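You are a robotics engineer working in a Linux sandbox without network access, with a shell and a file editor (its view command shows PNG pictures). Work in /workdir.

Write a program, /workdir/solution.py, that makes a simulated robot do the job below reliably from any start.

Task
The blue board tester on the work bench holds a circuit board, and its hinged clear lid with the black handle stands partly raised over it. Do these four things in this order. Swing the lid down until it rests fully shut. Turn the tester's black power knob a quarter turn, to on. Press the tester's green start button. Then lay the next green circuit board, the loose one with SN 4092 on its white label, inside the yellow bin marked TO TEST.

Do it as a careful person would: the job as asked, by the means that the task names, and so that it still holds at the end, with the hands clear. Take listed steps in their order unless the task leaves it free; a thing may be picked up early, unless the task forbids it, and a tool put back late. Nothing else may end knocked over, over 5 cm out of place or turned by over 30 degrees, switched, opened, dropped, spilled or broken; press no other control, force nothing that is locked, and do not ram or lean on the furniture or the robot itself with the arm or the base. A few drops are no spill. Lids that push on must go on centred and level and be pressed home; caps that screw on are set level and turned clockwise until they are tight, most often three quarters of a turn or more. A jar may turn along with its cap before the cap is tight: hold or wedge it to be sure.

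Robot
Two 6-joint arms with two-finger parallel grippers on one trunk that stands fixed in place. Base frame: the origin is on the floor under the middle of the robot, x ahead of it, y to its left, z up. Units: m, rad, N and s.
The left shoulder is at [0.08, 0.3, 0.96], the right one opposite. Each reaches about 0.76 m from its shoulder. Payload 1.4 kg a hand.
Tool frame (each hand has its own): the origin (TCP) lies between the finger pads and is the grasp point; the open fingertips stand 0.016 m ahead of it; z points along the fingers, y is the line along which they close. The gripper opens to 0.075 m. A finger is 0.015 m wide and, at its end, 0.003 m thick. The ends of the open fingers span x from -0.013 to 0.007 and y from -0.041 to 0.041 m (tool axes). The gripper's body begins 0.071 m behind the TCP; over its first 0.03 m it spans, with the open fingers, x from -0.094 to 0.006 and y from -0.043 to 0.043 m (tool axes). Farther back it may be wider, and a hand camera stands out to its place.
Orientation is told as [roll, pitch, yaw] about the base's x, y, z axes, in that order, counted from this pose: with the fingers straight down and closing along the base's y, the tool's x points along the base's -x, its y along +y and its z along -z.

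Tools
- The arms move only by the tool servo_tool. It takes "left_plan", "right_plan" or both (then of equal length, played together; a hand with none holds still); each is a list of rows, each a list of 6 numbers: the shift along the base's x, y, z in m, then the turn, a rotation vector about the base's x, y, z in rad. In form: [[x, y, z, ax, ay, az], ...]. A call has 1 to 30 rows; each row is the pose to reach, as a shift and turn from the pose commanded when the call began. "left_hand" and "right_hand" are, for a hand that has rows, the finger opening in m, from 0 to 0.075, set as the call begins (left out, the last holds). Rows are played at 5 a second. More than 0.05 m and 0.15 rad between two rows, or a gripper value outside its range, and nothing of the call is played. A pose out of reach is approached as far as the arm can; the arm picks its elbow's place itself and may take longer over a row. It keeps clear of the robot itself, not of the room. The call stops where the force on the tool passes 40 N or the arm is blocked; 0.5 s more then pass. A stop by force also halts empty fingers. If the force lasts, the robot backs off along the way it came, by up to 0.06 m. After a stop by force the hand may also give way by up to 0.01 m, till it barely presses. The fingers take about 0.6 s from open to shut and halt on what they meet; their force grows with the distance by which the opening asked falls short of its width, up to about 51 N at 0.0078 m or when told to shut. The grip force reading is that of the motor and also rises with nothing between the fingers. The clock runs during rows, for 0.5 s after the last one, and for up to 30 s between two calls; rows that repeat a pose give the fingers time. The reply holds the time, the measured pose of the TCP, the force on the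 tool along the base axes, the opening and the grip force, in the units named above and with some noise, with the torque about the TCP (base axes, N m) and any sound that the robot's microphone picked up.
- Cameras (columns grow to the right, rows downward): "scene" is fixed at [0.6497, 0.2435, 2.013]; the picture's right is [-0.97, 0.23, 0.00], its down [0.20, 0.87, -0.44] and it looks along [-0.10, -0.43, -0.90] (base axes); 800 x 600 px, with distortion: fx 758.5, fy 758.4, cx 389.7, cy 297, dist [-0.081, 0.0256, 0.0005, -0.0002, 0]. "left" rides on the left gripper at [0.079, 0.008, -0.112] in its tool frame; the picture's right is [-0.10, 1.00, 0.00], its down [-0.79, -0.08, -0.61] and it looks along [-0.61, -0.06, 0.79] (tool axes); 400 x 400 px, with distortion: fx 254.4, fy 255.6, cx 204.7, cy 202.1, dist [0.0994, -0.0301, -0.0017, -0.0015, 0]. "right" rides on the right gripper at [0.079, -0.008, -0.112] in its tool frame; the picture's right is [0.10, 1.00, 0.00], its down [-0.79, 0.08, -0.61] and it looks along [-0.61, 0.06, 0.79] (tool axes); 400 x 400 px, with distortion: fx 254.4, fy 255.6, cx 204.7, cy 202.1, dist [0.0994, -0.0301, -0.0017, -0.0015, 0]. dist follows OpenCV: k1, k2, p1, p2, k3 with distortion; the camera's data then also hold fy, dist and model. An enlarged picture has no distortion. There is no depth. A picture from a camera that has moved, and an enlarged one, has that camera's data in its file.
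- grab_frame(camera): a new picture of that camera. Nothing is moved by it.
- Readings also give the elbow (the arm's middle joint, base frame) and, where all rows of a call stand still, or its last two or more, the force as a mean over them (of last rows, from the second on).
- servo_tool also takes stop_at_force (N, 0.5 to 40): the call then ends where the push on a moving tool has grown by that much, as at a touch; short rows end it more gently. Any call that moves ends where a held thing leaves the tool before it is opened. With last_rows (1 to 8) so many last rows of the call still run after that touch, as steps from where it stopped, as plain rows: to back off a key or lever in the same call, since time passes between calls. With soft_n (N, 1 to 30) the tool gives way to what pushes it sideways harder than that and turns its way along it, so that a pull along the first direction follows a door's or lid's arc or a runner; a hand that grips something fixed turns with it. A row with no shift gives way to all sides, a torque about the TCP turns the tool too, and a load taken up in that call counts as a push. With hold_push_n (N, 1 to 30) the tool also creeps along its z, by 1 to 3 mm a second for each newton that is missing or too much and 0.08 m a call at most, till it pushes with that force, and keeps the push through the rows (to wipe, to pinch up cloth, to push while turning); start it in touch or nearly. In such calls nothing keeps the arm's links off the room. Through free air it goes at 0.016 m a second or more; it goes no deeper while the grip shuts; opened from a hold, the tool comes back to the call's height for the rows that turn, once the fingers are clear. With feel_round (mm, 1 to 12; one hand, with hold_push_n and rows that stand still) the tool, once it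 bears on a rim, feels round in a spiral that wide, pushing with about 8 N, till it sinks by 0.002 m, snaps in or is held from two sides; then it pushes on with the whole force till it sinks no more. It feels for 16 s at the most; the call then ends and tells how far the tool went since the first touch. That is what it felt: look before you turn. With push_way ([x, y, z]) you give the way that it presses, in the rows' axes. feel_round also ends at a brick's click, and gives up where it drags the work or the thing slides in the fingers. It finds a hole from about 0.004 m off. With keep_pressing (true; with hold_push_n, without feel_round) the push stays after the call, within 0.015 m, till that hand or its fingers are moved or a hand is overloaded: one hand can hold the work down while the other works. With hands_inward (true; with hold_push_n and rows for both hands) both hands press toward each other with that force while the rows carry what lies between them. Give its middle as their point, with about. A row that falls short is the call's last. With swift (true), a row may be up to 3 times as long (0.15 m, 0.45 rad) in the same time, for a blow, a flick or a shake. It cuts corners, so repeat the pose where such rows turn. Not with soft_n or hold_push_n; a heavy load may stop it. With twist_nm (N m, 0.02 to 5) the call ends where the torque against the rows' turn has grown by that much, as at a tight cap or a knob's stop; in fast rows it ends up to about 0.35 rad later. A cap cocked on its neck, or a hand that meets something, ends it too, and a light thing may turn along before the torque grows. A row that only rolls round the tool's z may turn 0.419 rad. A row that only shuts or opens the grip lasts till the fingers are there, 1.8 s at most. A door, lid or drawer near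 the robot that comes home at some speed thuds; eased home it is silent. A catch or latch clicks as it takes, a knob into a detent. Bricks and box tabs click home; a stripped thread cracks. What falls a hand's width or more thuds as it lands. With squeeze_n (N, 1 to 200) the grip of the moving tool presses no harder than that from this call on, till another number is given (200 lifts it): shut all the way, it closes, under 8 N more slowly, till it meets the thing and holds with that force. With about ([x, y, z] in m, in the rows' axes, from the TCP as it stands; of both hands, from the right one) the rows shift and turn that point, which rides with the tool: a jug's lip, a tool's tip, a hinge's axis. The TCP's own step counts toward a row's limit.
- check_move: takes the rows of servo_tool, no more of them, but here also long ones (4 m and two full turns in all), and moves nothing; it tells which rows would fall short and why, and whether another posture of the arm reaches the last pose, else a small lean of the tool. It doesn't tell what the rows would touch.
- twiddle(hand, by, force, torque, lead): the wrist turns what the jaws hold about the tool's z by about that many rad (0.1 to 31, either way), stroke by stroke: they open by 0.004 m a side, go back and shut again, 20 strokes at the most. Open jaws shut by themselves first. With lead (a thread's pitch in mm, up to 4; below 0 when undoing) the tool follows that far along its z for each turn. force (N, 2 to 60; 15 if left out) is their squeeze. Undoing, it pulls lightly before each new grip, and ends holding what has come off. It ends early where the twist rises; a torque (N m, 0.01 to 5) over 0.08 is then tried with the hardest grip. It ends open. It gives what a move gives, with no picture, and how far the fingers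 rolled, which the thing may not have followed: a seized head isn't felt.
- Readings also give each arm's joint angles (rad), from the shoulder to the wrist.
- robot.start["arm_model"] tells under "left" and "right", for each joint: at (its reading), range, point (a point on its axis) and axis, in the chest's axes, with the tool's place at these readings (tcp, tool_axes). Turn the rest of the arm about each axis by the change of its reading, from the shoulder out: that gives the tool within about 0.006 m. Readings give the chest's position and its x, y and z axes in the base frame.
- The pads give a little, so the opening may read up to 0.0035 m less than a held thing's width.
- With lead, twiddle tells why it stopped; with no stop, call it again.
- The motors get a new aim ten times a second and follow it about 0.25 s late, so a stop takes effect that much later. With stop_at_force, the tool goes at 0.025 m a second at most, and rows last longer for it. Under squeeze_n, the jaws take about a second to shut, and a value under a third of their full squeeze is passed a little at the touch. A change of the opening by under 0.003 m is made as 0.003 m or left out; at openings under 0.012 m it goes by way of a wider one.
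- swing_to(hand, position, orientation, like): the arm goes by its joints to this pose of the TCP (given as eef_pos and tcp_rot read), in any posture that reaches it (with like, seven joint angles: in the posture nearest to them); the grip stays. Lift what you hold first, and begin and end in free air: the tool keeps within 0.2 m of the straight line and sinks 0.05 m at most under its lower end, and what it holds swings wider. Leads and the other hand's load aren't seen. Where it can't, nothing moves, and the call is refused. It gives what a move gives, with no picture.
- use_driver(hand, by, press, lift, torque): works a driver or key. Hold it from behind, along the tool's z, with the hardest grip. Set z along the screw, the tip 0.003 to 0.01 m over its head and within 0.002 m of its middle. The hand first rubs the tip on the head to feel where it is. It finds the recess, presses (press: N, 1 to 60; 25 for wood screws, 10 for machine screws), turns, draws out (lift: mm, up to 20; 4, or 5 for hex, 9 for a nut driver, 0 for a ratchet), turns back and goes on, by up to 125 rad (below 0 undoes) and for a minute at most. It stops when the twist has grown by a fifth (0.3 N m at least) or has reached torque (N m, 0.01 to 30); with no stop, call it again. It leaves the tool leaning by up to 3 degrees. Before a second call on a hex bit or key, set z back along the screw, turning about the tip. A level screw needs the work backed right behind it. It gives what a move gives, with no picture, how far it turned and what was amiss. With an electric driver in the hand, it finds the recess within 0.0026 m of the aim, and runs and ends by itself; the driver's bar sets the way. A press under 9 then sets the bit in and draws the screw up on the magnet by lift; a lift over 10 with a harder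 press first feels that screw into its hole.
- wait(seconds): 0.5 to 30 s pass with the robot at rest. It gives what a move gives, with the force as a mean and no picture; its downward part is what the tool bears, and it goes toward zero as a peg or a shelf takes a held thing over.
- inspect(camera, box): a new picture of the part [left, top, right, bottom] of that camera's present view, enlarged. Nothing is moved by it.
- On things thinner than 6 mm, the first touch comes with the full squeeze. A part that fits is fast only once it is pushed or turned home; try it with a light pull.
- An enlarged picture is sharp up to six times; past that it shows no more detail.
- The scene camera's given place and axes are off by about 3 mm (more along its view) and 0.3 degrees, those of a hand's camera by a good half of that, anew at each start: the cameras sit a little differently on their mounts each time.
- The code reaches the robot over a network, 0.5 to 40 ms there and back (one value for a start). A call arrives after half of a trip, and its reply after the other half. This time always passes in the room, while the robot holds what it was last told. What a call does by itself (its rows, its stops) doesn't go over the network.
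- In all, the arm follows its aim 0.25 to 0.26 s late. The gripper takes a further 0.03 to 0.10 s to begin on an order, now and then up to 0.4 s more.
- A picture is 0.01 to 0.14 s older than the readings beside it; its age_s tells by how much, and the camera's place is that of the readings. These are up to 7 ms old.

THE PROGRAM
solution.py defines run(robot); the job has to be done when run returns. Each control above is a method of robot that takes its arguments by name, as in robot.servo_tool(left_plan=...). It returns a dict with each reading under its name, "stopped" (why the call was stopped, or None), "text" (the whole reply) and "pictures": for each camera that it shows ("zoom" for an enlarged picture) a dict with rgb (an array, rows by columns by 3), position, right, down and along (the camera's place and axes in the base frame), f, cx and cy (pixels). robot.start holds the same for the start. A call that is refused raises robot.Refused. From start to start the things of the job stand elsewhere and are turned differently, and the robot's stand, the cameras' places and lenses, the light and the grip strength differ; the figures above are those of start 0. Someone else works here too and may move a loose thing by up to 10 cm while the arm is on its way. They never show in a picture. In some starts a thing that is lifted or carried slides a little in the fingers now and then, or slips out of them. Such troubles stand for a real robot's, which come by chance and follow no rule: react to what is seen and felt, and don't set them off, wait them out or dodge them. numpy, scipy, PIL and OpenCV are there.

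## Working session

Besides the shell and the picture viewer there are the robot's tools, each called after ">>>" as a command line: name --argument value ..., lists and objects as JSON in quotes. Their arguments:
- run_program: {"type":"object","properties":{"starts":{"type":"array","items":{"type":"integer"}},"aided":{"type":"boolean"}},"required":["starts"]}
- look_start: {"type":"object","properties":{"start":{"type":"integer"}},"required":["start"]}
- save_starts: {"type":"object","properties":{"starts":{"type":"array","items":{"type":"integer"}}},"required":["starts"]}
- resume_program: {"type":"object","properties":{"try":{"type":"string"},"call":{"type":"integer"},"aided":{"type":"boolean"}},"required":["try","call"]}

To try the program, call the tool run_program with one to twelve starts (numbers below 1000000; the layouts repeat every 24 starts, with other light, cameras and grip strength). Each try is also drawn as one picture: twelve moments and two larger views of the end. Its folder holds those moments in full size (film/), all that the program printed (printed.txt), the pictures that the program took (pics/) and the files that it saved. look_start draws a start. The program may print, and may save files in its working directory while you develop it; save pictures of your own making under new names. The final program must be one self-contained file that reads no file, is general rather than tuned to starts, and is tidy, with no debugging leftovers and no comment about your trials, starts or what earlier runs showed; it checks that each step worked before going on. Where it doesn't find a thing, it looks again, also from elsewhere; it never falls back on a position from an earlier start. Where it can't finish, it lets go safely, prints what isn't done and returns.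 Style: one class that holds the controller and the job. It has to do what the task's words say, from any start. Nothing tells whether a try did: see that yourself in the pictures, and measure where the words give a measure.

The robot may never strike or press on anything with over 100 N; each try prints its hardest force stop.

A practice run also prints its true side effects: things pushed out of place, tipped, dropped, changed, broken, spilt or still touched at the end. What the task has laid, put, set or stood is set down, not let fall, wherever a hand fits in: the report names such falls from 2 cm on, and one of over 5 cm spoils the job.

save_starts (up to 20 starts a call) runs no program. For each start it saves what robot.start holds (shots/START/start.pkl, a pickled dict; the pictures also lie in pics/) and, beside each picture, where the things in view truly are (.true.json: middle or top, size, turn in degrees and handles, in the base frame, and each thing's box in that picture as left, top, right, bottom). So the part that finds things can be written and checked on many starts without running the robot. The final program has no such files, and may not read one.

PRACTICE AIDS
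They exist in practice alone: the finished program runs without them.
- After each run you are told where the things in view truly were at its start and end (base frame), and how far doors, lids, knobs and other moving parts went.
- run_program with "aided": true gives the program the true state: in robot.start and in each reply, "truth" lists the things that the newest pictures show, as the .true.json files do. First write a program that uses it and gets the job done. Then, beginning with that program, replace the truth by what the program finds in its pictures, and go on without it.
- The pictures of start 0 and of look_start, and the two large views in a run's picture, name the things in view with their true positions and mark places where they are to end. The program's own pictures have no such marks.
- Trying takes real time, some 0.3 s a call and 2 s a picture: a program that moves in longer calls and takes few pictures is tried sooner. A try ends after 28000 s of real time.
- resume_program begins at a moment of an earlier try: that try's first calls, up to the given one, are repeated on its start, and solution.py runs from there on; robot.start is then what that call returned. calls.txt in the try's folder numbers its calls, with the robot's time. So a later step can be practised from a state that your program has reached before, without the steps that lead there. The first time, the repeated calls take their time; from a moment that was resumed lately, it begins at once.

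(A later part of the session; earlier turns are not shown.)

```bash
cd /workdir; sed -n 1,400p dev/main.py
```

```text
"""Shut the tester's lid, switch it on, start it, and lay the loose board in the yellow bin.

Things are found by fitting edge models to the pictures: first in the scene camera, then in the
camera of the working hand, which also tells how far that hand truly lies from its readings.
Poses are 4 x 4 matrices. Lengths are in m, and angles in degrees except for the joints.
"""
from contextlib import suppress
from itertools import product

import cv2
import numpy as np
from scipy.ndimage import (distance_transform_edt, grey_closing, label, map_coordinates,
                           maximum_filter)
from scipy.optimize import least_squares
from scipy.spatial.transform import Rotation

HANDS = ("left", "right")
JOINTS = [0, 1, 3, 4, 5, 6]                       # the entries of the readings that are real joints
SLACK = np.array([5, 13, 14, 10, 8, 6]) * 1e-3    # how far each joint trails its command, in rad
STIFFNESS = np.array([80, 80, 80, 10, 10, 10])    # of the joints, in N m per rad
FINGERS_DOWN = np.diag([-1.0, 1.0, -1.0])
TIP_CORNERS = np.array([[0.007, 0, 0.016], [-0.005, 0, 0.016]])    # tool frame
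CAMERA = np.array([0.086, 0, -0.122])                              # middle of its housing
CAMERA_RADIUS = 0.024

# The bench, as a grid of places in the base frame. The tester stands in a row with other things.
CELL = 0.004
GRID = np.moveaxis(np.mgrid[0.25:1.0:CELL, -0.9:0.9:CELL, :1], 0, -1)[:, :, 0]
BENCH_GUESS = 0.88                                # where the search begins; the height is measured
ROW_HEIGHT = 0.07

# The tester, from the middle of its top plate, with x toward the hinge.
TESTER_HEIGHT = 0.075
HINGE = np.array([0.135, 0, 0.041])
HANDLE = np.array([-0.179, 0, 0.039])             # middle of the bar, from the hinge
HANDLE_RADIUS = 0.0065
LID_RANGE = 50                                    # from shut to where the handle gets out of reach
LID_SWEEP = 36                                    # the hand begins no lower, to be over the handle
KNOB = np.array([-0.113, -0.09, 0])
KNOB_TOP = 0.026
FIN_WIDTH = 0.011
BUTTON = np.array([-0.115, 0.09, 0.011])

# The board and the bin, from the middle of their undersides.
BOARD_OUTLINE = np.array([[-29, -46], [29, -46], [29, 14], [10, 14], [10, 46], [-29, 46]]) * 1e-3
BOARD_CORNERS = np.c_[BOARD_OUTLINE, np.zeros(len(BOARD_OUTLINE))]
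CONNECTOR = np.array([-0.0095, 0.035, 0])
CONNECTOR_SIZE = np.array([0.035, 0.018, 0.0132])
CHIP = np.array([0.003, -0.012, 0.0035])
BIN_SIZE = np.array([0.16, 0.115, 0.06])
BIN_WALL = 0.003
BIN_FLOOR = 0.004
OPENING = 0.022                                   # how much wider than the connector the hand opens
CARRY_HEIGHT = 0.08

PALE, BRIGHT, GREEN, YELLOW = range(4)            # the channels that a picture is split into
UNFIT = 10.0                                      # the cost from which a pose is not used


class TesterJob:
    """The controller of both arms, and the job."""

    def __init__(self, robot):
        self.robot = robot
        self.now = robot.start
        self.scene = robot.start["pictures"]["scene"]
        self.random = np.random.default_rng(0)
        self.chains = {hand: self.chain(robot.start["arm_model"][hand]) for hand in HANDS}
        self.models = self.edge_models()
        self.command = {hand: self.reading(hand) for hand in HANDS}
        self.joints = {hand: self.measured_joints(hand) for hand in HANDS}
        self.lag = {hand: np.zeros(6) for hand in HANDS}
        self.slack = {hand: np.array([-SLACK, SLACK]) for hand in HANDS}
        self.error = {hand: np.eye(4) for hand in HANDS}
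        self.load = dict.fromkeys(HANDS)
        self.width = 0.0
        self.taken_at = None
        self.parked = dict.fromkeys(HANDS)
        self.clicked = False
        self.bench = BENCH_GUESS
        self.things = {}
        self.row_map = np.ones(GRID.shape[:2])
        self.lid_angle = self.knob_angle = 0.0
        self.knob_grip = 0.0115
        self.display = self.idle_display = None
        self.latched = self.pressed = False

    # ---------------------------------------------------------------- geometry

    @staticmethod
    def frame(position=(0, 0, 0), rotation=np.eye(3)):
        position, rotation = np.asarray(position, float), np.asarray(rotation, float)
        pose = np.zeros(np.broadcast_shapes(position.shape[:-1], rotation.shape[:-2]) + (4, 4))
        pose[..., :3, :3], pose[..., :3, 3], pose[..., 3, 3] = rotation, position, 1
        return pose

    @staticmethod
    def turn(axes, *angles):
        """Rotation matrices for turns about the named, moving axes; the angles broadcast."""
        angles = np.stack(np.broadcast_arrays(*angles), -1)
        turns = Rotation.from_euler(axes, angles.reshape(-1, len(axes)), degrees=True)
        return turns.as_matrix().reshape(angles.shape[:-1] + (3, 3))

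    @staticmethod
    def carry(poses, points):
        """Points given in the frames of the poses, told in the outer frame."""
        return points @ np.swapaxes(poses[..., :3, :3], -1, -2) + poses[..., None, :3, 3]

    @staticmethod
    def options(*values):
        """Every combination of the values, as one array for each of them."""
        return np.array(list(product(*values)), float).T

    @staticmethod
    def yaw(pose):
        return np.degrees(np.arctan2(pose[1, 0] - pose[0, 1], pose[0, 0] + pose[1, 1]))

    def raised(self, poses, height):
        return self.frame(np.multiply.outer(height, [0, 0, 1])) @ poses

    def tool_at(self, place, point, rotation):
        """The pose with this rotation that brings a point of the tool to a place."""
        return self.frame(place - rotation @ point, rotation)

    def pinch(self, place, rotation, width):
        """The pose that centres the pads over a place and has the lowest tip at its height."""
        pose = self.tool_at(place, [-0.001, 0, 0.01], rotation)
        tips = self.carry(pose, TIP_CORNERS)[..., 2].min(-1) - width / 2 * abs(rotation[..., 2, 1])
        return self.raised(pose, place[2] - tips)

    def lid_pose(self, angle):
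        return self.things["tester"] @ self.frame(HINGE, self.turn("Y", angle))

    # -------------------------------------------------------------- kinematics

    def chain(self, model):
        """An arm's joints as twists in the base frame, with its tool's pose and its limits."""
        chest = self.frame(self.now["chest position"], np.transpose(self.now["chest axes"]))
        points = self.carry(chest, np.array(model["point"])[JOINTS])
        axes = np.array(model["axis"])[JOINTS] @ chest[:3, :3].T
        axes /= np.linalg.norm(axes, axis=1, keepdims=True)
        twists = np.zeros((6, 4, 4))
        twists[:, :3, :3] = np.cross(np.eye(3), axes[:, None])
        twists[:, :3, 3] = np.cross(points, axes)
        tool = Rotation.from_matrix(np.transpose(model["tool_axes"])).as_matrix()
        low, high = np.array(model["range"])[JOINTS].T + [[0.05], [-0.05]]
        low[2] = 0.35                             # keeps the elbow short of straight
        return dict(points=points, axes=axes, twists=twists, low=low, high=high,
                    tool=chest @ self.frame(model["tcp"], tool), at=np.array(model["at"])[JOINTS])

    def forward(self, hand, joints):
        """The tool's poses at rows of joint angles, and their Jacobians."""
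        chain = self.chains[hand]
        poses, axes, points = np.tile(np.eye(4), (len(joints), 1, 1)), [], []
        for index, twist in enumerate(chain["twists"]):
            axes.append(poses[:, :3, :3] @ chain["axes"][index])
            points.append(poses[:, :3, :3] @ chain["points"][index] + poses[:, :3, 3])
            angle = (joints[:, index] - chain["at"][index])[:, None, None]
            poses = poses + poses @ (np.sin(angle) * twist + (1 - np.cos(angle)) * (twist @ twist))
        poses, axes, points = poses @ chain["tool"], np.stack(axes, 1), np.stack(points, 1)
        return poses, np.concatenate([np.cross(axes, poses[:, None, :3, 3] - points), axes], 2)

    def inverse(self, hand, poses):
        """Joint angles for true poses, and how far they miss. Position goes before rotation."""
        chain, error = self.chains[hand], self.error[hand]
        poses = np.reshape(poses, (-1, 4, 4))
        places = poses[:, :3, 3] - error[:3, 3]
        rotations = error[:3, :3].T @ poses[:, :3, :3]
        weights = np.repeat([1, 0.06], 3)
        joints = np.tile([0, 0.4, 1.4, 0.6, 1.57, 0], (len(poses), 1))
        miss, todo, trial = np.zeros(len(poses)), np.arange(len(poses)), joints.copy()
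        for _ in range(30):
            reached, slopes = self.forward(hand, trial)
            twist = Rotation.from_matrix(rotations[todo] @ np.swapaxes(reached[:, :3, :3], 1, 2))
            rest = np.c_[places[todo] - reached[:, :3, 3], twist.as_rotvec()] * weights
            joints[todo], miss[todo] = trial, np.linalg.norm(rest, axis=1)
            slopes = slopes * weights
            damping = np.multiply.outer(1e-5 + 0.1 * miss[todo], np.eye(6))
            normal, pull = slopes @ np.swapaxes(slopes, 1, 2) + damping, slopes @ rest[..., None]
            wish = trial + np.linalg.solve(normal, pull)[..., 0]
            allowed = np.clip(wish, chain["low"], chain["high"])
            held = 100 * (allowed != wish)[..., None]          # pins a joint at its limit
            step = np.linalg.solve(normal + held * np.eye(6),
                                   pull + held * (allowed - trial)[..., None])[..., 0]
            size = abs(step).max(1)
            step /= np.maximum(1, size / 0.5)[:, None]
            trial = np.clip(trial + step, chain["low"], chain["high"])
            todo, trial = todo[size > 1e-4], trial[size > 1e-4]
            if not len(todo):
                break
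        return joints, miss

    def reading(self, hand):
        rotation = Rotation.from_euler("xyz", self.now[hand + "_tcp_rot"]).as_matrix()
        return self.frame(self.now[hand + "_eef_pos"], rotation @ FINGERS_DOWN)

    def measured_joints(self, hand):
        return np.array(self.now[hand + "_joint angles"])[JOINTS]

    def corrected(self, hand, poses):
        """Where the tool truly is when the motors read these poses."""
        error = self.error[hand]
        return self.frame(poses[..., :3, 3] + error[:3, 3], error[:3, :3] @ poses[..., :3, :3])

    def tool(self, hand):
        return self.corrected(hand, self.reading(hand))

    def goal(self, hand):
        """The true pose that the hand was last sent to."""
        return self.corrected(hand, self.forward(hand, self.joints[hand][None])[0][0])

    def behind(self, hand):
        """How far each joint is short of its goal."""
        (goal,), (slopes,) = self.forward(hand, self.joints[hand][None])
        reading = self.reading(hand)
        twist = Rotation.from_matrix(goal[:3, :3] @ reading[:3, :3].T).as_rotvec()
        return np.linalg.solve(slopes @ slopes.T + 1e-5 * np.eye(6),
                               slopes @ np.r_[(goal - reading)[:3, 3], twist])

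    def gap(self, hand):
        return self.now[hand + "_finger_gap"]

    def bearing(self, hand, place):
        way = place - self.chains[hand]["points"][0]
        return np.degrees(np.arctan2(way[1], way[0]))

    # ---------------------------------------------------------------- planning

    @staticmethod
    def finger_points(gap):
        """Points on the edges of one finger."""
        z = np.linspace(-0.055, 0.016, 11)
        far = np.interp(z, [-0.05, -0.04, -0.02, 0, 0.016], [-0.095, -0.06, -0.038, -0.02, -0.005])
        thick = np.interp(z, [-0.055, -0.02, 0, 0.016], [0.031, 0.013, 0.007, 0.003])
        return np.vstack([np.c_[x, gap / 2 + y, z]
                          for x in (0 * z + 0.007, far) for y in (0 * z, thick)])

    def clearance(self, poses, gap=None, load=None):
        """The room around the hand at each pose; with a gap or a load, around these too."""
        stalk = CAMERA - np.outer([0.06, 0.045, 0.03, 0], [1, 0, 0])
        body = self.options(np.linspace(-0.094, 0.006, 4), np.linspace(-0.046, 0.046, 7), [-0.065])
        points = np.vstack([stalk, body.T, body.T[[0, 3, 6, -7, -4, -1]] - [0, 0, 0.025]])
        solid = len(points)
        if gap is not None:
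            finger = self.finger_points(gap)
            points = np.vstack([points, finger, finger * [1, -1, 1]])
        points = self.carry(poses, points)
        if load is not None:
            rim = np.vstack([self.edges(BOARD_OUTLINE, 0, 0, 0, 0, 0.02)[:, :3], BOARD_CORNERS])
            points = np.concatenate([points, self.carry(poses @ load, rim)], -2)
        rooms = np.full(points.shape[:-1], np.inf)
        rooms[..., :solid] = points[..., :solid, 2] - self.bench
        row = np.stack([self.room_to_row(points), points[..., 2] - self.bench - ROW_HEIGHT], -1)
        boxes = [abs(self.carry(np.linalg.inv(pose), points)) - half
                 for pose, half in self.obstacles()]
        for beyond in [row] + boxes:
            outside = np.sqrt((np.maximum(beyond, 0) ** 2).sum(-1))
            rooms = np.minimum(rooms, outside + np.minimum(beyond.max(-1), 0))
        rooms[..., :4] -= [0.008, 0.008, 0.008, CAMERA_RADIUS]
        return rooms.min(-1)

    def room_to_row(self, points):
        """How far points lie beside the things in the tester's row; below zero over them."""
        cells = np.moveaxis((points - GRID[0, 0])[..., :2] / CELL, -1, 0)
        return map_coordinates(self.row_map, cells, order=1, mode="nearest")

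    def obstacles(self):
        """Boxes, as pose and half size: the tester's parts and the bin's walls."""
        boxes = []
        if "tester" in self.things:
            tester = self.things["tester"]
            boxes += [(tester @ self.frame([0, 0, -0.05]), [0.16, 0.14, 0.05]),
                      (tester @ self.frame(KNOB), [0.018, 0.018, KNOB_TOP]),
                      (tester @ self.frame(BUTTON), [0.013, 0.013, 0.002]),
                      (self.lid_pose(self.lid_angle) @ self.frame([-0.095, 0, 0.015]),
                       [0.095, 0.105, 0.03])]
        if "bin" in self.things:
            for axis, side in product((0, 1), (-1, 1)):
                middle, half = BIN_SIZE * [0, 0, 0.5], BIN_SIZE / 2
                middle[axis], half[axis] = side * (half[axis] - BIN_WALL / 2), BIN_WALL / 2
                boxes.append((self.things["bin"] @ self.frame(middle), half))
        return boxes

    def cost(self, hand, poses, gap=None, load=None):
        """How awkward each pose is: near the joints' limits, out of reach, or short of room."""
        chain, shape = self.chains[hand], poses.shape[:-2]
        joints, miss = self.inverse(hand, poses)
        margin = np.minimum(joints - chain["low"], chain["high"] - joints)
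        cost = 2 * (np.maximum(0, 1 - margin / [0.3, 0.3, 0.6, 0.3, 0.3, 0.3]) ** 2).sum(1)
        cost = (cost + 1500 * miss).reshape(shape)
        near = cost < UNFIT
        if near.any():
            load = None if load is None else np.broadcast_to(load, poses.shape)[near]
            room = self.clearance(poses[near], gap, load)
            cost[near] += 5 * np.maximum(0, 1 - room / 0.025) ** 2 + UNFIT * (room < 0.004)
        return cost

    def choose(self, paths_for, what, hands=HANDS):
        """The hand and the path that cost least; paths_for gives a hand's paths and penalties."""
        offers = []
        for hand in hands:
            paths, penalty = paths_for(hand)
            cost = self.cost(hand, paths).max(1) + penalty
            offers.append((cost.min(), hand, paths[cost.argmin()]))
        cost, hand, path = min(offers, key=lambda offer: offer[0])
        if cost > 2 * UNFIT:
            raise RuntimeError(f"the {what} is out of reach")
        return hand, path

    # ------------------------------------------------------------------ motion

    def play(self, hand, commands, **settings):
        """Send motor poses to the servo. False if the arm was stopped on the way."""
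        origin = self.command[hand]
        turns = Rotation.from_matrix(commands[:, :3, :3] @ origin[:3, :3].T).as_rotvec()
        rows = np.c_[commands[:, :3, 3] - origin[:3, 3], turns]
        self.now = self.robot.servo_tool(**{hand + "_plan": rows.tolist()}, **settings)
        self.clicked |= "click" in str(self.now.get("heard"))
        self.command[hand] = commands[-1]
        if self.gap(hand) < self.width / 2:
            self.load[hand] = None
        if self.now["stopped"]:
            self.command[hand] = self.reading(hand)
            self.joints[hand], self.lag[hand] = self.measured_joints(hand), np.zeros(6)
        return not self.now["stopped"]

    def follow(self, hand, path, pace=1.0):
        """Play a path of joint angles, easing in and out and leading each joint by its slack."""
        self.parked[hand] = None
        before, knots = self.joints[hand] - self.behind(hand), [self.joints[hand] + self.lag[hand]]
        for after in np.atleast_2d(path):
            self.lag[hand] = np.clip(self.lag[hand] + 4 * (after - before), *self.slack[hand])
            knots.append(after + self.lag[hand])
            before = after
        self.joints[hand], knots = before, np.array(knots)
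        motion = (np.diff(knots, axis=0)[:, None] @ self.forward(hand, knots[1:])[1])[:, 0]
        rows = np.maximum(np.linalg.norm(motion[:, :3], axis=1) / 0.035,
                          np.linalg.norm(motion[:, 3:], axis=1) / 0.11)
        stretch = abs(np.diff(1 / np.maximum(knots[:, 2], 0.3)))   # a long arm strays if hurried
        rows = np.r_[0, np.cumsum(np.maximum(rows / pace, 10 * stretch) + 1e-6)]
        ends = np.linspace(0, rows[-1], int(rows[-1] / 19) + 2)
        for first, last in zip(ends, ends[1:]):
            phases = np.linspace(0, np.pi / 2, int(1.35 * (last - first)) + 5)
            times = first + (last - first) * np.sin(np.r_[phases[1:], phases[-1]]) ** 2
            joints = np.stack([np.interp(times, rows, joint) for joint in knots.T], 1)
            if not self.play(hand, self.forward(hand, joints)[0]):
                return False
        return True

    def line(self, hand, pose, pace=1.0):
        """Move the tool straight to a pose."""
        start, share = self.goal(hand), np.linspace(0, 1, 9)[1:, None]
        twist = Rotation.from_matrix(pose[:3, :3] @ start[:3, :3].T).as_rotvec()
        poses = self.frame(start[:3, 3] + share * (pose - start)[:3, 3],
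                           Rotation.from_rotvec(share * twist).as_matrix() @ start[:3, :3])
        return self.follow(hand, self.inverse(hand, poses)[0], pace)

    def transit(self, hand, pose):
        """Go to a pose by the joints, in as high an arch as the things on the way need."""
        share = np.linspace(0, 1, 40)[:, None]
        straight = self.joints[hand] + share * (self.inverse(hand, pose)[0] - self.joints[hand])
        arch = np.sqrt(share * (1 - share)) * [0, -2, 0, 0, 0, 0]
        paths = [straight + height * arch for height in (0, 0.1, 0.2, 0.35, 0.5)]
        rooms = []
        for path in paths:
            poses = self.corrected(hand, self.forward(hand, path)[0])
            room = self.clearance(poses, self.gap(hand), self.load[hand])
            rooms.append(min(room.min(), 0.04, min(room[0], room[-1]) - 0.005))
        if not self.follow(hand, paths[np.argmax(rooms)]):
            raise RuntimeError(self.now["stopped"])

    def settle(self, hand, tolerance=0.003):
        """In free air, learn the joints' slack from where they stopped and close in on the goal."""
        for tries_left in (2, 1, 0):
            slack = self.slack[hand] + (self.slack[hand] == self.lag[hand]) * self.behind(hand)
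            self.slack[hand] = np.clip(slack, np.outer([-2.5, 0], SLACK), np.outer([0, 2.5], SLACK))
            miss = np.linalg.norm((self.goal(hand) - self.tool(hand))[:3, 3])
            if miss < tolerance or not tries_left:
                break
            self.follow(hand, self.joints[hand])

    def bear_down(self, hand, pose, force):
        """Press down at a pose with about this force, by winding up the soft joints."""
        joints = self.inverse(hand, pose)[0]
        lever = self.forward(hand, joints)[1][0, :, 2]
        return self.follow(hand, joints - force * lever / STIFFNESS, pace=0.7)

    def grip(self, hand, gap, squeeze=200):
        self.play(hand, np.array([self.command[hand]] * 6),
                  **{hand + "_hand": gap, "squeeze_n": squeeze})

    def lift(self, hand, height):
        self.line(hand, self.raised(self.goal(hand), height))

    def park(self, hand, outward=50):
        """Draw a hand back beside its shoulder, out of the scene camera's way."""
        if self.parked[hand] == outward:
            return
        shoulder = self.chains[hand]["points"][0]
        heading = self.turn("Z", outward * np.sign(shoulder[1]))
```

```bash
cd /workdir; sed -n 400,800p dev/main.py
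```

```text
        heading = self.turn("Z", outward * np.sign(shoulder[1]))
        pose = self.frame(shoulder + heading @ [0.24, 0, 0.1], heading @ self.turn("Y", -15)
                          @ FINGERS_DOWN)
        self.transit(hand, pose)
        aim = self.command[hand]
        self.now = self.robot.swing_to(
            hand=hand, position=aim[:3, 3].tolist(),
            orientation=Rotation.from_matrix(aim[:3, :3] @ FINGERS_DOWN).as_euler("xyz").tolist(),
            like=np.insert(self.joints[hand], 2, 0).tolist())
        self.parked[hand] = outward

    def make_way(self, hand):
        self.park(HANDS[1 - HANDS.index(hand)])

    # ------------------------------------------------------------------ vision

    @staticmethod
    def edges(corners, top, low, channel, polarity, step, closed=True):
        """Samples along the outline of a prism whose corners run counter-clockwise.

        A row holds x, y, the heights at which the outline is seen on the far and on the near
        side (nan: hidden there), its direction, the channel, and the sign of the inside in it
        (0: either sign, as for bare metal).
        """
        corners, rows = np.array(corners, float), []
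        for start, end in zip(corners, np.roll(corners, -1, 0) if closed else corners[1:]):
            length = np.linalg.norm(end - start)
            count = max(1, round(length / step))
            rows += [[*(start + (index + 0.5) / count * (end - start)), top, low,
                      *((end - start) / length), channel, polarity] for index in range(count)]
        return np.array(rows)

    def edge_models(self):
        def box(x0, x1, y0, y1):
            return [(x1, y1), (x0, y1), (x0, y0), (x1, y0)]

        edges, hidden = self.edges, np.nan
        around = np.linspace(0, 2 * np.pi, 16, endpoint=False)
        button = BUTTON[:2] + 0.011 * np.c_[np.cos(around), np.sin(around)]
        neck = [(0.01, 0.024), (0.01, 0.046), (-0.029, 0.046), (-0.029, 0.024)]
        body = [neck[3], *BOARD_OUTLINE[:4], neck[0]]
        half_x, half_y, height = BIN_SIZE * [0.5, 0.5, 1]
        handle = edges(box(-0.183, -0.175, -0.055, 0.055), 0.0445, 0.0335, BRIGHT, -1, 0.0026)
        return dict(
            tester=np.vstack([
                edges(box(-0.135, -0.105, -0.0425, 0.0425), 0.0003, 0.0003, PALE, 1, 0.006),
                edges(box(-0.154, 0.1, -0.134, 0.134), -0.001, -0.0035, PALE, -1, 0.012, False),
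                edges(box(-0.02, 0.07, -0.07, 0.07), 0.0047, 0.0037, PALE, 1, 0.012, False),
                edges(button, BUTTON[2], 0.006, GREEN, 1, 0.005)]),
            lid=np.vstack([
                edges(box(-0.19, -0.02, 0.095, 0.105), 0.005, -0.005, BRIGHT, 0, 0.01),
                edges(box(-0.19, -0.02, -0.105, -0.095), 0.005, -0.005, BRIGHT, 0, 0.01),
                handle]),
            handle=handle,
            pointer=edges(box(0.007, 0.0175, -0.0011, 0.0011), KNOB_TOP, KNOB_TOP, BRIGHT, 1, 5e-4),
            board=np.vstack([
                edges(body, 0.0016, 0.0008, GREEN, 1, 0.005, False),
                edges(neck, hidden, 0.0008, BRIGHT, -1, 0.005, False),
                edges(box(-0.027, 0.008, 0.026, 0.044), 0.0132, hidden, BRIGHT, -1, 0.005),
                edges(box(-0.0052, 0.0206, -0.0403, -0.0315), 0.0017, 0.0017, PALE, 1, 0.005),
                edges(box(-0.0025, 0.0079, -0.017, -0.0065), 0.0035, 0.003, BRIGHT, -1, 0.005)]),
            bin=edges(box(-half_x, half_x, -half_y, half_y), height, 0.001, YELLOW, 1, 0.01))

    def view(self, picture, hand=None):
        """A picture's camera, its colour-balanced channels and the mask of what the hand hides."""
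        rgb = cv2.GaussianBlur(picture["rgb"].astype(np.float32), (0, 0), 0.6) + 12
        shares = (rgb / rgb.mean(2, keepdims=True))[::4, ::4].reshape(-1, 3)
        greyness = np.ptp(shares, axis=1)
        rgb /= np.median(shares[greyness <= max(0.25, greyness.min())], axis=0)
        (red, green, blue), total = np.moveaxis(rgb, 2, 0), rgb.sum(2)
        channels = np.stack([blue / np.median(total) / 0.11, green / np.median(total) / 0.11,
                             (green - np.maximum(red, blue)) / total / 0.04,
                             (np.minimum(red, green) - blue) / total / 0.12])
        axes = np.transpose([picture["right"], picture["down"], picture["along"]])
        view = dict(camera=self.frame(picture["position"], axes), channels=channels, hand=hand,
                    focal=np.array([picture["f"], picture.get("fy", picture["f"])]),
                    centre=np.array([picture["cx"], picture["cy"]]),
                    lens=picture.get("dist", np.zeros(5)), mask=np.zeros(total.shape, np.uint8))
        if hand:
            tool = self.tool(hand)
            view["camera"] = tool @ np.linalg.inv(self.reading(hand)) @ view["camera"]
            finger = self.finger_points(self.gap(hand))
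            body = self.options([-0.095, 0.008], [-0.055, 0.055], [-0.06, -0.09]).T
            for part in (finger, finger * [1, -1, 1], body):
                self.hide(view, self.carry(tool, part))
        view["mask"][:3] = view["mask"][-3:] = view["mask"][:, :3] = view["mask"][:, -3:] = 1
        return view

    def hide(self, view, points):
        """Mask the part of a view that the hull of some points covers, with a margin."""
        hull = cv2.convexHull(self.project(view, points).astype(np.int32))
        cv2.fillConvexPoly(view["mask"], hull, 1)
        cv2.polylines(view["mask"], [hull], True, 1, 14)

    def snap(self, camera):
        picture = self.robot.grab_frame(camera=camera)["pictures"][camera]
        return self.view(picture, camera if camera in HANDS else None)

    def zoom(self, place, radius):
        """The scene camera's view of the surroundings of a place, enlarged."""
        whole = self.view(self.scene)
        middle = self.project(whole, place)
        half = radius * whole["focal"] / np.linalg.norm(place - whole["camera"][:3, 3])
        size = np.array(whole["mask"].shape[::-1])
        middle = np.clip(middle, half, size - half)
        box = np.r_[middle - half, middle + half].round().astype(int).tolist()
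        return self.view(self.robot.inspect(camera="scene", box=box)["pictures"]["zoom"])

    @staticmethod
    def project(view, points):
        local = (points - view["camera"][:3, 3]) @ view["camera"][:3, :3]
        x, y = np.moveaxis(local[..., :2] / np.maximum(local[..., 2:], 1e-3), -1, 0)
        k1, k2, p1, p2, _ = view["lens"]
        square = np.minimum(x * x + y * y, 1.6)
        gain = 1 + square * (k1 + k2 * square)
        bent = np.stack([x * (gain + 2 * p1 * y + 2 * p2 * x) + p2 * square,
                         y * (gain + 2 * p2 * x + 2 * p1 * y) + p1 * square], -1)
        return np.clip(view["centre"] + view["focal"] * bent, -5000, 5000)

    @staticmethod
    def sample(view, channel, pixels):
        """A channel's values at pixels; nan where the picture doesn't show the room."""
        height, width = view["mask"].shape
        column = np.clip(np.nan_to_num(pixels[..., 0]) + 0.5, 0, width - 1).astype(int)
        row = np.clip(np.nan_to_num(pixels[..., 1]) + 0.5, 0, height - 1).astype(int)
        return np.where(view["mask"][row, column], np.nan, view["channels"][channel, row, column])

    def outline(self, view, model, poses):
        """A model's visible points, their pixels, and the step in pixels of 1 m to their inside."""
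        camera = self.carry(np.linalg.inv(poses), view["camera"][None, :3, 3])
        sight = camera[..., :2] - model[:, :2]
        near = sight[..., 0] * model[:, 5] > sight[..., 1] * model[:, 4]
        points = np.stack(np.broadcast_arrays(
            model[:, 0], model[:, 1], np.where(near, model[:, 3], model[:, 2])), -1)
        pixels = self.project(view, self.carry(poses, points))
        ahead = points + 1e-4 * np.c_[model[:, 4:6], np.zeros(len(model))]
        along = self.project(view, self.carry(poses, ahead)) - pixels
        scale = view["focal"][0] / np.linalg.norm(camera - points, axis=-1)
        scale /= np.linalg.norm(along, axis=-1) + 1e-12
        return points, pixels, along[..., ::-1] * [1, -1] * scale[..., None]

    def contrast(self, view, model, poses, span):
        """How well the picture shows a model's edges at each pose, from -1 to 1."""
        _, pixels, inward = self.outline(view, model, poses)
        inner, outer = (self.sample(view, model[:, 6].astype(int), pixels + side * span * inward)
                        for side in (1, -1))
        steps = np.where(model[:, 7], (inner - outer) * model[:, 7], 2 * abs(inner - outer))
        return np.nan_to_num(np.clip(steps, -1, 1)).mean(-1)

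    def nudge(self, poses, changes, pivot):
        """Poses turned about a pivot and shifted; a change is a rotation vector and a shift."""
        turns = Rotation.from_rotvec(changes[..., :3]).as_matrix()
        return self.frame(pivot + changes[..., 3:], turns) @ self.frame(-pivot) @ poses

    def search(self, view, name):
        """The upright pose on the bench that suits a picture best, starting from colour spots."""
        channel, anchor, size = dict(tester=(GREEN, BUTTON, 0.007),
                                     board=(GREEN, np.array([0, -0.012, 0]), 0.016),
                                     bin=(YELLOW, BIN_SIZE * [0, 0, 0.5], 0.035))[name]
        grid = GRID + [0, 0, self.floor(name) + anchor[2]]
        colour = np.nan_to_num(self.sample(view, channel, self.project(view, grid)))
        if name == "board":
            deep = cv2.dilate((cv2.blur(colour, (3, 3)) > 2.5).astype(np.uint8), np.ones((5, 5)))
            colour *= self.on_open_bench(grid) & (deep == 0)
        colour = np.clip(colour, 0, 2)
        spots = (cv2.GaussianBlur(colour, (0, 0), size / CELL)
                 - cv2.GaussianBlur(colour, (0, 0), 2.5 * size / CELL))
        spots *= spots == maximum_filter(spots, 7)
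        order = np.argsort(-spots, axis=None)[:16 if name == "tester" else 4]
        seeds = np.repeat(grid.reshape(-1, 3)[order], 6000 // len(order), 0)
        poses = self.tool_at(seeds, anchor, self.turn("Z", self.random.uniform(0, 360, len(seeds))))
        spread = np.array([0, 0, 0.1, size / 2, size / 2, 0])
        for span, scale in ((0.008, 1), (0.006, 0.8), (0.004, 0.4), (0.003, 0.2)):
            poses = np.resize(poses, (max(len(poses), 1000), 4, 4))
            changes = self.random.normal(size=(len(poses), 6)) * spread * scale
            poses = self.nudge(poses, changes, self.carry(poses, anchor[None])[:, 0])
            poses = poses[np.argsort(-self.contrast(view, self.models[name], poses, span))[:20]]
        return poses[0]

    def survey(self):
        """Map the tester's row: all but the bays in which the scene camera shows bare bench."""
        view, grid = self.snap("scene"), GRID + [0, 0, self.bench]
        x, y, _ = np.moveaxis(self.carry(np.linalg.inv(self.things["tester"]), grid), -1, 0)
        pixels = self.project(view, grid)
        light, tint = (self.sample(view, channel, pixels) for channel in (BRIGHT, YELLOW))
        bare = (light > 0.62 * np.nanmedian(light[(x > -0.4) & (x < -0.16)])) & (abs(tint) < 0.3)
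        patches, _ = label((x > -0.155) & (~bare | (abs(y) < 0.14)) | (x > 0))
        large = np.bincount(patches.ravel())[patches] * CELL ** 2 > 0.006      # not a loose board
        row = np.logical_or.accumulate((patches > 0) & large)
        self.row_map = CELL * (distance_transform_edt(~row) - distance_transform_edt(row))

    def on_open_bench(self, points):
        """Whether points lie on the bench outside the tester and the tray of other boards."""
        x = self.carry(np.linalg.inv(self.things["tester"]), points)[..., 0]
        return (x > -0.44) & (self.room_to_row(points) > 0)

    def refine(self, view, model, guess, pivot, doubt):
        """Fit a model near a guess. Gives the pose and the shares of its edges seen and matched."""
        changes = np.zeros((1, 6))
        for span, scale in ((0.006, 1), (0.005, 0.5), (0.004, 0.3), (0.003, 0.2), (0.002, 0.1)):
            changes = np.resize(changes, (800, 6))
            changes[12:] += self.random.normal(size=(788, 6)) * doubt * scale
            score = self.contrast(view, model, self.nudge(guess, changes, pivot), span)
            changes = changes[np.argsort(0.004 * ((changes / doubt) ** 2).sum(1) - score)[:12]]
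        change = changes[0]
        for reach in (6, 4, 3, 2):
            points, normals, found = self.nearest_edges(
                view, model, self.nudge(guess, change, pivot), reach)

            def misfit(change):
                pixels = self.project(view, self.carry(self.nudge(guess, change, pivot), points))
                off = ((pixels - found) * normals).sum(1)
                return np.r_[np.arctan(off / (reach / 2)) * reach / 2, change / doubt]

            change = least_squares(misfit, change, x_scale=doubt).x
        pose = self.nudge(guess, change, pivot)
        seen = np.isfinite(self.sample(view, 0, self.outline(view, model, pose)[1]))
        points, _, found = self.nearest_edges(view, model, pose, 3)
        off = np.linalg.norm(self.project(view, self.carry(pose, points)) - found, axis=1)
        scale = view["focal"][0] / np.linalg.norm((pose - view["camera"])[:3, 3])
        return pose, seen.mean(), (off < max(1.2, 0.0012 * scale)).sum() / max(seen.sum(), 1)

    def nearest_edges(self, view, model, pose, reach):
        """A model's points that have a clear edge within reach, their normals, and those edges."""
        points, pixels, inward = self.outline(view, model, pose)
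        seen = np.isfinite(self.sample(view, 0, pixels))
        model, points, pixels, inward = model[seen], points[seen], pixels[seen], inward[seen]
        normals = inward / (np.linalg.norm(inward, axis=1, keepdims=True) + 1e-9)
        steps = np.arange(-reach - 1.5, reach + 1.6, 0.5)
        strips = (pixels[:, None, None] + steps[:, None, None] * normals[:, None, None]
                  + np.array([[-1], [0], [1]]) * (normals[:, ::-1] * [1, -1])[:, None, None])
        channel = np.broadcast_to(model[:, 6, None, None], strips.shape[:3])
        values = map_coordinates(view["channels"], [channel, strips[..., 1], strips[..., 0]],
                                 order=1, mode="nearest").mean(2)
        slopes, steps = (values[:, 4:] - values[:, :-4]) * model[:, 7:], steps[2:-2]
        best = np.clip((slopes * np.exp(-0.5 * (steps / reach) ** 2)).argmax(1), 1, len(steps) - 2)
        before, peak, after = (slopes[np.arange(len(best)), best + side] for side in (-1, 0, 1))
        bend = np.minimum(before - 2 * peak + after, -1e-6)
        between = np.clip(0.5 * (before - after) / bend, -1, 1)
        found, clear = pixels + (steps[best] + 0.5 * between)[:, None] * normals, peak > 0.15
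        return points[clear], normals[clear], found[clear]

    def floor(self, name):
        return self.bench + (TESTER_HEIGHT if name == "tester" else 0)

    def in_bin(self, points, margin=0.0):
        """Which points lie over the floor of the bin."""
        local = self.carry(np.linalg.inv(self.things["bin"]), points)
        return (abs(local[..., :2]) < BIN_SIZE[:2] / 2 + margin).all(-1)

    def upright(self, name, pose):
        """The pose levelled and set on what carries the thing."""
        height = self.floor(name)
        if name == "board" and self.in_bin(pose[None, :3, 3])[0]:
            height += BIN_FLOOR
        return self.frame([*pose[:2, 3], height], self.turn("Z", self.yaw(pose)))

    def mask_bin(self, view, place):
        """Mask the bin in a view from above; for a place inside it, only its near walls."""
        corners = self.options((-0.5, 0.5), (-0.5, 0.5), (0, 1)).T * BIN_SIZE
        pixels = self.project(view, self.carry(self.things["bin"], corners)).astype(np.int32)
        walls = cv2.fillConvexPoly(np.zeros_like(view["mask"]), cv2.convexHull(pixels), 1)
        if self.in_bin(place[None])[0]:
            cv2.fillConvexPoly(walls, cv2.convexHull(pixels[corners[:, 2] > 0]), 0)
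        view["mask"] |= cv2.dilate(walls, np.ones((15, 15), np.uint8))

    def note(self, name, pose):
        """Take down where a thing stands. False for a board in the tester or in the tray."""
        if name == "board" and not self.on_open_bench(pose[None, :3, 3])[0]:
            return False
        self.things[name] = self.upright(name, pose)
        return True

    def spot(self, name, guess=None):
        """Look for a thing with the scene camera, anywhere or near a guess. True if found."""
        spread = 0.004 if guess is None else 0.02
        if guess is None:
            guess = self.upright(name, self.search(self.snap("scene"), name))
        view = self.zoom(guess[:3, 3], dict(tester=0.21, board=0.09, bin=0.15)[name])
        if name == "board":
            self.mask_bin(view, guess[:3, 3])
        doubt = np.array([0.003, 0.003, 0.03, spread, spread, 0.01 if name == "tester" else 0.002])
        pose, seen, matched = self.refine(view, self.models[name], guess, guess[:3, 3], doubt)
        if seen < (0.3 if name == "board" else 0.5) or matched < 0.55:
            return False
        if name == "tester":
            self.bench = pose[2, 3] - TESTER_HEIGHT
        return self.note(name, pose)

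    def sight(self, hand, name, anywhere=False):
        """The pose at which a hand's camera sees a thing, or None. With anywhere, it searches."""
        view, tcp = self.snap(hand), self.tool(hand)[:3, 3]
        if self.load[hand] is not None:
            self.hide(view, self.carry(self.tool(hand) @ self.load[hand], BOARD_CORNERS))
        guesses = [self.things[name]] if name in self.things else []
        guesses += [self.upright(name, self.search(view, name))] if anywhere else []
        doubt = np.array([0.04, 0.04, 0.04, 0.007, 0.007, 0.006])
        fits = [self.refine(view, self.models[name], guess, tcp, doubt) for guess in guesses]
        pose, seen, matched = max(fits, key=lambda fit: fit[1] * fit[2] ** 2)
        return pose if seen > 0.2 and matched > (0.5 if name == "board" else 0.65) else None

    def take_bearings(self, hand, name, leeway):
        """Correct a hand's pose by a known thing. False unless that is seen within the leeway."""
        pose, tool = self.sight(hand, name, anywhere=name == "board"), self.tool(hand)
        if pose is None:
            return False
        truly, reading = self.things[name] @ np.linalg.inv(pose) @ tool, self.reading(hand)
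        if np.linalg.norm((truly - tool)[:2, 3]) > leeway or abs(truly - tool)[:3, :3].max() > 0.17:
            return False
        self.error[hand] = self.frame((truly - reading)[:3, 3], truly[:3, :3] @ reading[:3, :3].T)
        return True

    def find(self, name):
        """Find a thing with the arms out of the way; failing that, from the hands' cameras."""
        for outward in (50, 85):
            for hand in HANDS:
                self.park(hand, outward)
            if self.spot(name):
                return
        for hand, heading in product(HANDS, (0, -40, -20, 25)):
            self.make_way(hand)
            shoulder = self.chains[hand]["points"][0]
            way = self.turn("Z", heading * np.sign(shoulder[1]))
            place = shoulder * [1, 1, 0] + way @ [0.46, 0, self.bench + 0.2]
            self.transit(hand, self.frame(place, way @ self.turn("Y", -25) @ FINGERS_DOWN))
            pose = self.sight(hand, name, anywhere=True)
            if pose is not None and self.note(name, pose):
                self.park(hand)
                self.spot(name, self.things[name])
                return
        raise RuntimeError(f"the {name} was not found")

    def best_angle(self, views, name, angles, poses, spans):
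        """The angle at which a part suits the views best; the poses' last axis runs over them."""
        score = sum(self.contrast(view, self.models[name], poses, span)
                    for view in views for span in spans)
        return angles[np.argmax(score) % len(angles)]

    def read_panel(self):
        """Measure the knob's angle, and take down where the display shows dark strokes."""
        tester = self.things["tester"]
        view = self.zoom(self.carry(tester, KNOB[None] * [1, 0.3, 1])[0], 0.11)
        angles, steps = np.arange(-6.0, 97, 2), np.linspace(-0.003, 0.003, 9)
        places = KNOB + self.options(steps, steps, [0]).T[:, None]
        poses = tester @ self.frame(places, self.turn("Z", -angles))
        self.knob_angle = self.best_angle([view], "pointer", angles, poses, (0.0003, 0.0006, 0.001))
        screen = self.options(np.linspace(-0.131, -0.109, 20), np.linspace(-0.039, 0.039, 70), [0])
        light = self.sample(view, BRIGHT, self.project(view, self.carry(tester, screen.T)))
        self.display = light < 0.9 * grey_closing(light.reshape(20, 70), 9).ravel()

    # -------------------------------------------------------------- the tester

    def stand_by(self, hand):
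        """Hold a hand in front of the tester, where both cameras see it, and take its bearings."""
        if self.parked[hand] == "tester":
            return
        self.make_way(hand)
        tester = self.things["tester"]
        heading = self.turn("Z", self.bearing(hand, tester[:3, 3]))
        for back, height, lean in ((0.27, 0.11, 60), (0.24, 0.15, 45), (0.31, 0.08, 65)):
            pose = self.frame(tester[:3, 3] + heading @ [-back, 0, height],
                              heading @ self.turn("Y", -lean) @ FINGERS_DOWN)
            self.transit(hand, pose)
            if self.take_bearings(hand, "tester", 0.03):
                break
        self.parked[hand] = "tester"

    def lid_paths(self, hand):
        """Arcs on which the straight edges of the shut fingers bear on the handle from above."""
        first, last, side, overlap = self.options((95, 100, 105, 110), (70, 80, 90),
                                                  (-0.035, 0, 0.035), (0.024, 0.018, 0.012))
        top = max(self.lid_angle, LID_SWEEP)
        angles = np.r_[top, np.linspace(top, -5, 12)]
        share = np.clip(angles / top, 0, 1)
        places = self.carry(self.lid_pose(angles), HANDLE + np.outer(side, [0, 1, 0]))
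        rotations = self.turn("ZY", self.bearing(hand, places[0, 0]),
                              -last[:, None] - np.outer(first - last, share)) @ FINGERS_DOWN
        paths = self.tool_at(np.swapaxes(places, 0, 1), TIP_CORNERS[0], rotations)
        beyond = 0.024 + np.outer(overlap - 0.024, share)
        paths = paths @ self.frame(np.multiply.outer(beyond, [0, 0, 1]) - [HANDLE_RADIUS, 0, 0])
        paths[:, 0] = self.raised(paths[:, 0], 0.025)
        return paths, (first + last - 165) / 30 + 20 * abs(side) + 400 * (0.024 - overlap)

    def lid_is_shut(self):
        """Measure the lid's angle. Its last few degrees show only from the front, at its handle."""
        def measure(views, name, limit):
            angles = np.arange(-2, limit, 0.5)
            return self.best_angle(views, name, angles, self.lid_pose(angles), (0.002, 0.004))

        fronts = [self.snap(hand) for hand in HANDS if self.parked[hand] == "tester"]
        angle = measure([self.zoom(self.things["tester"][:3, 3], 0.21)] + fronts, "lid", LID_RANGE)
        if fronts and angle < 12:
            angle = measure(fronts, "handle", 12)
        self.lid_angle = 0.0 if angle < (8 if self.latched else 1.5) else angle
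        return self.lid_angle == 0 and bool(fronts)

    def shut_lid(self, attempt):
        hand = min(HANDS, key=lambda hand: abs(self.bearing(hand, self.things["tester"][:3, 3])))
        self.stand_by(hand)
        if self.lid_is_shut() and attempt:
            return
```

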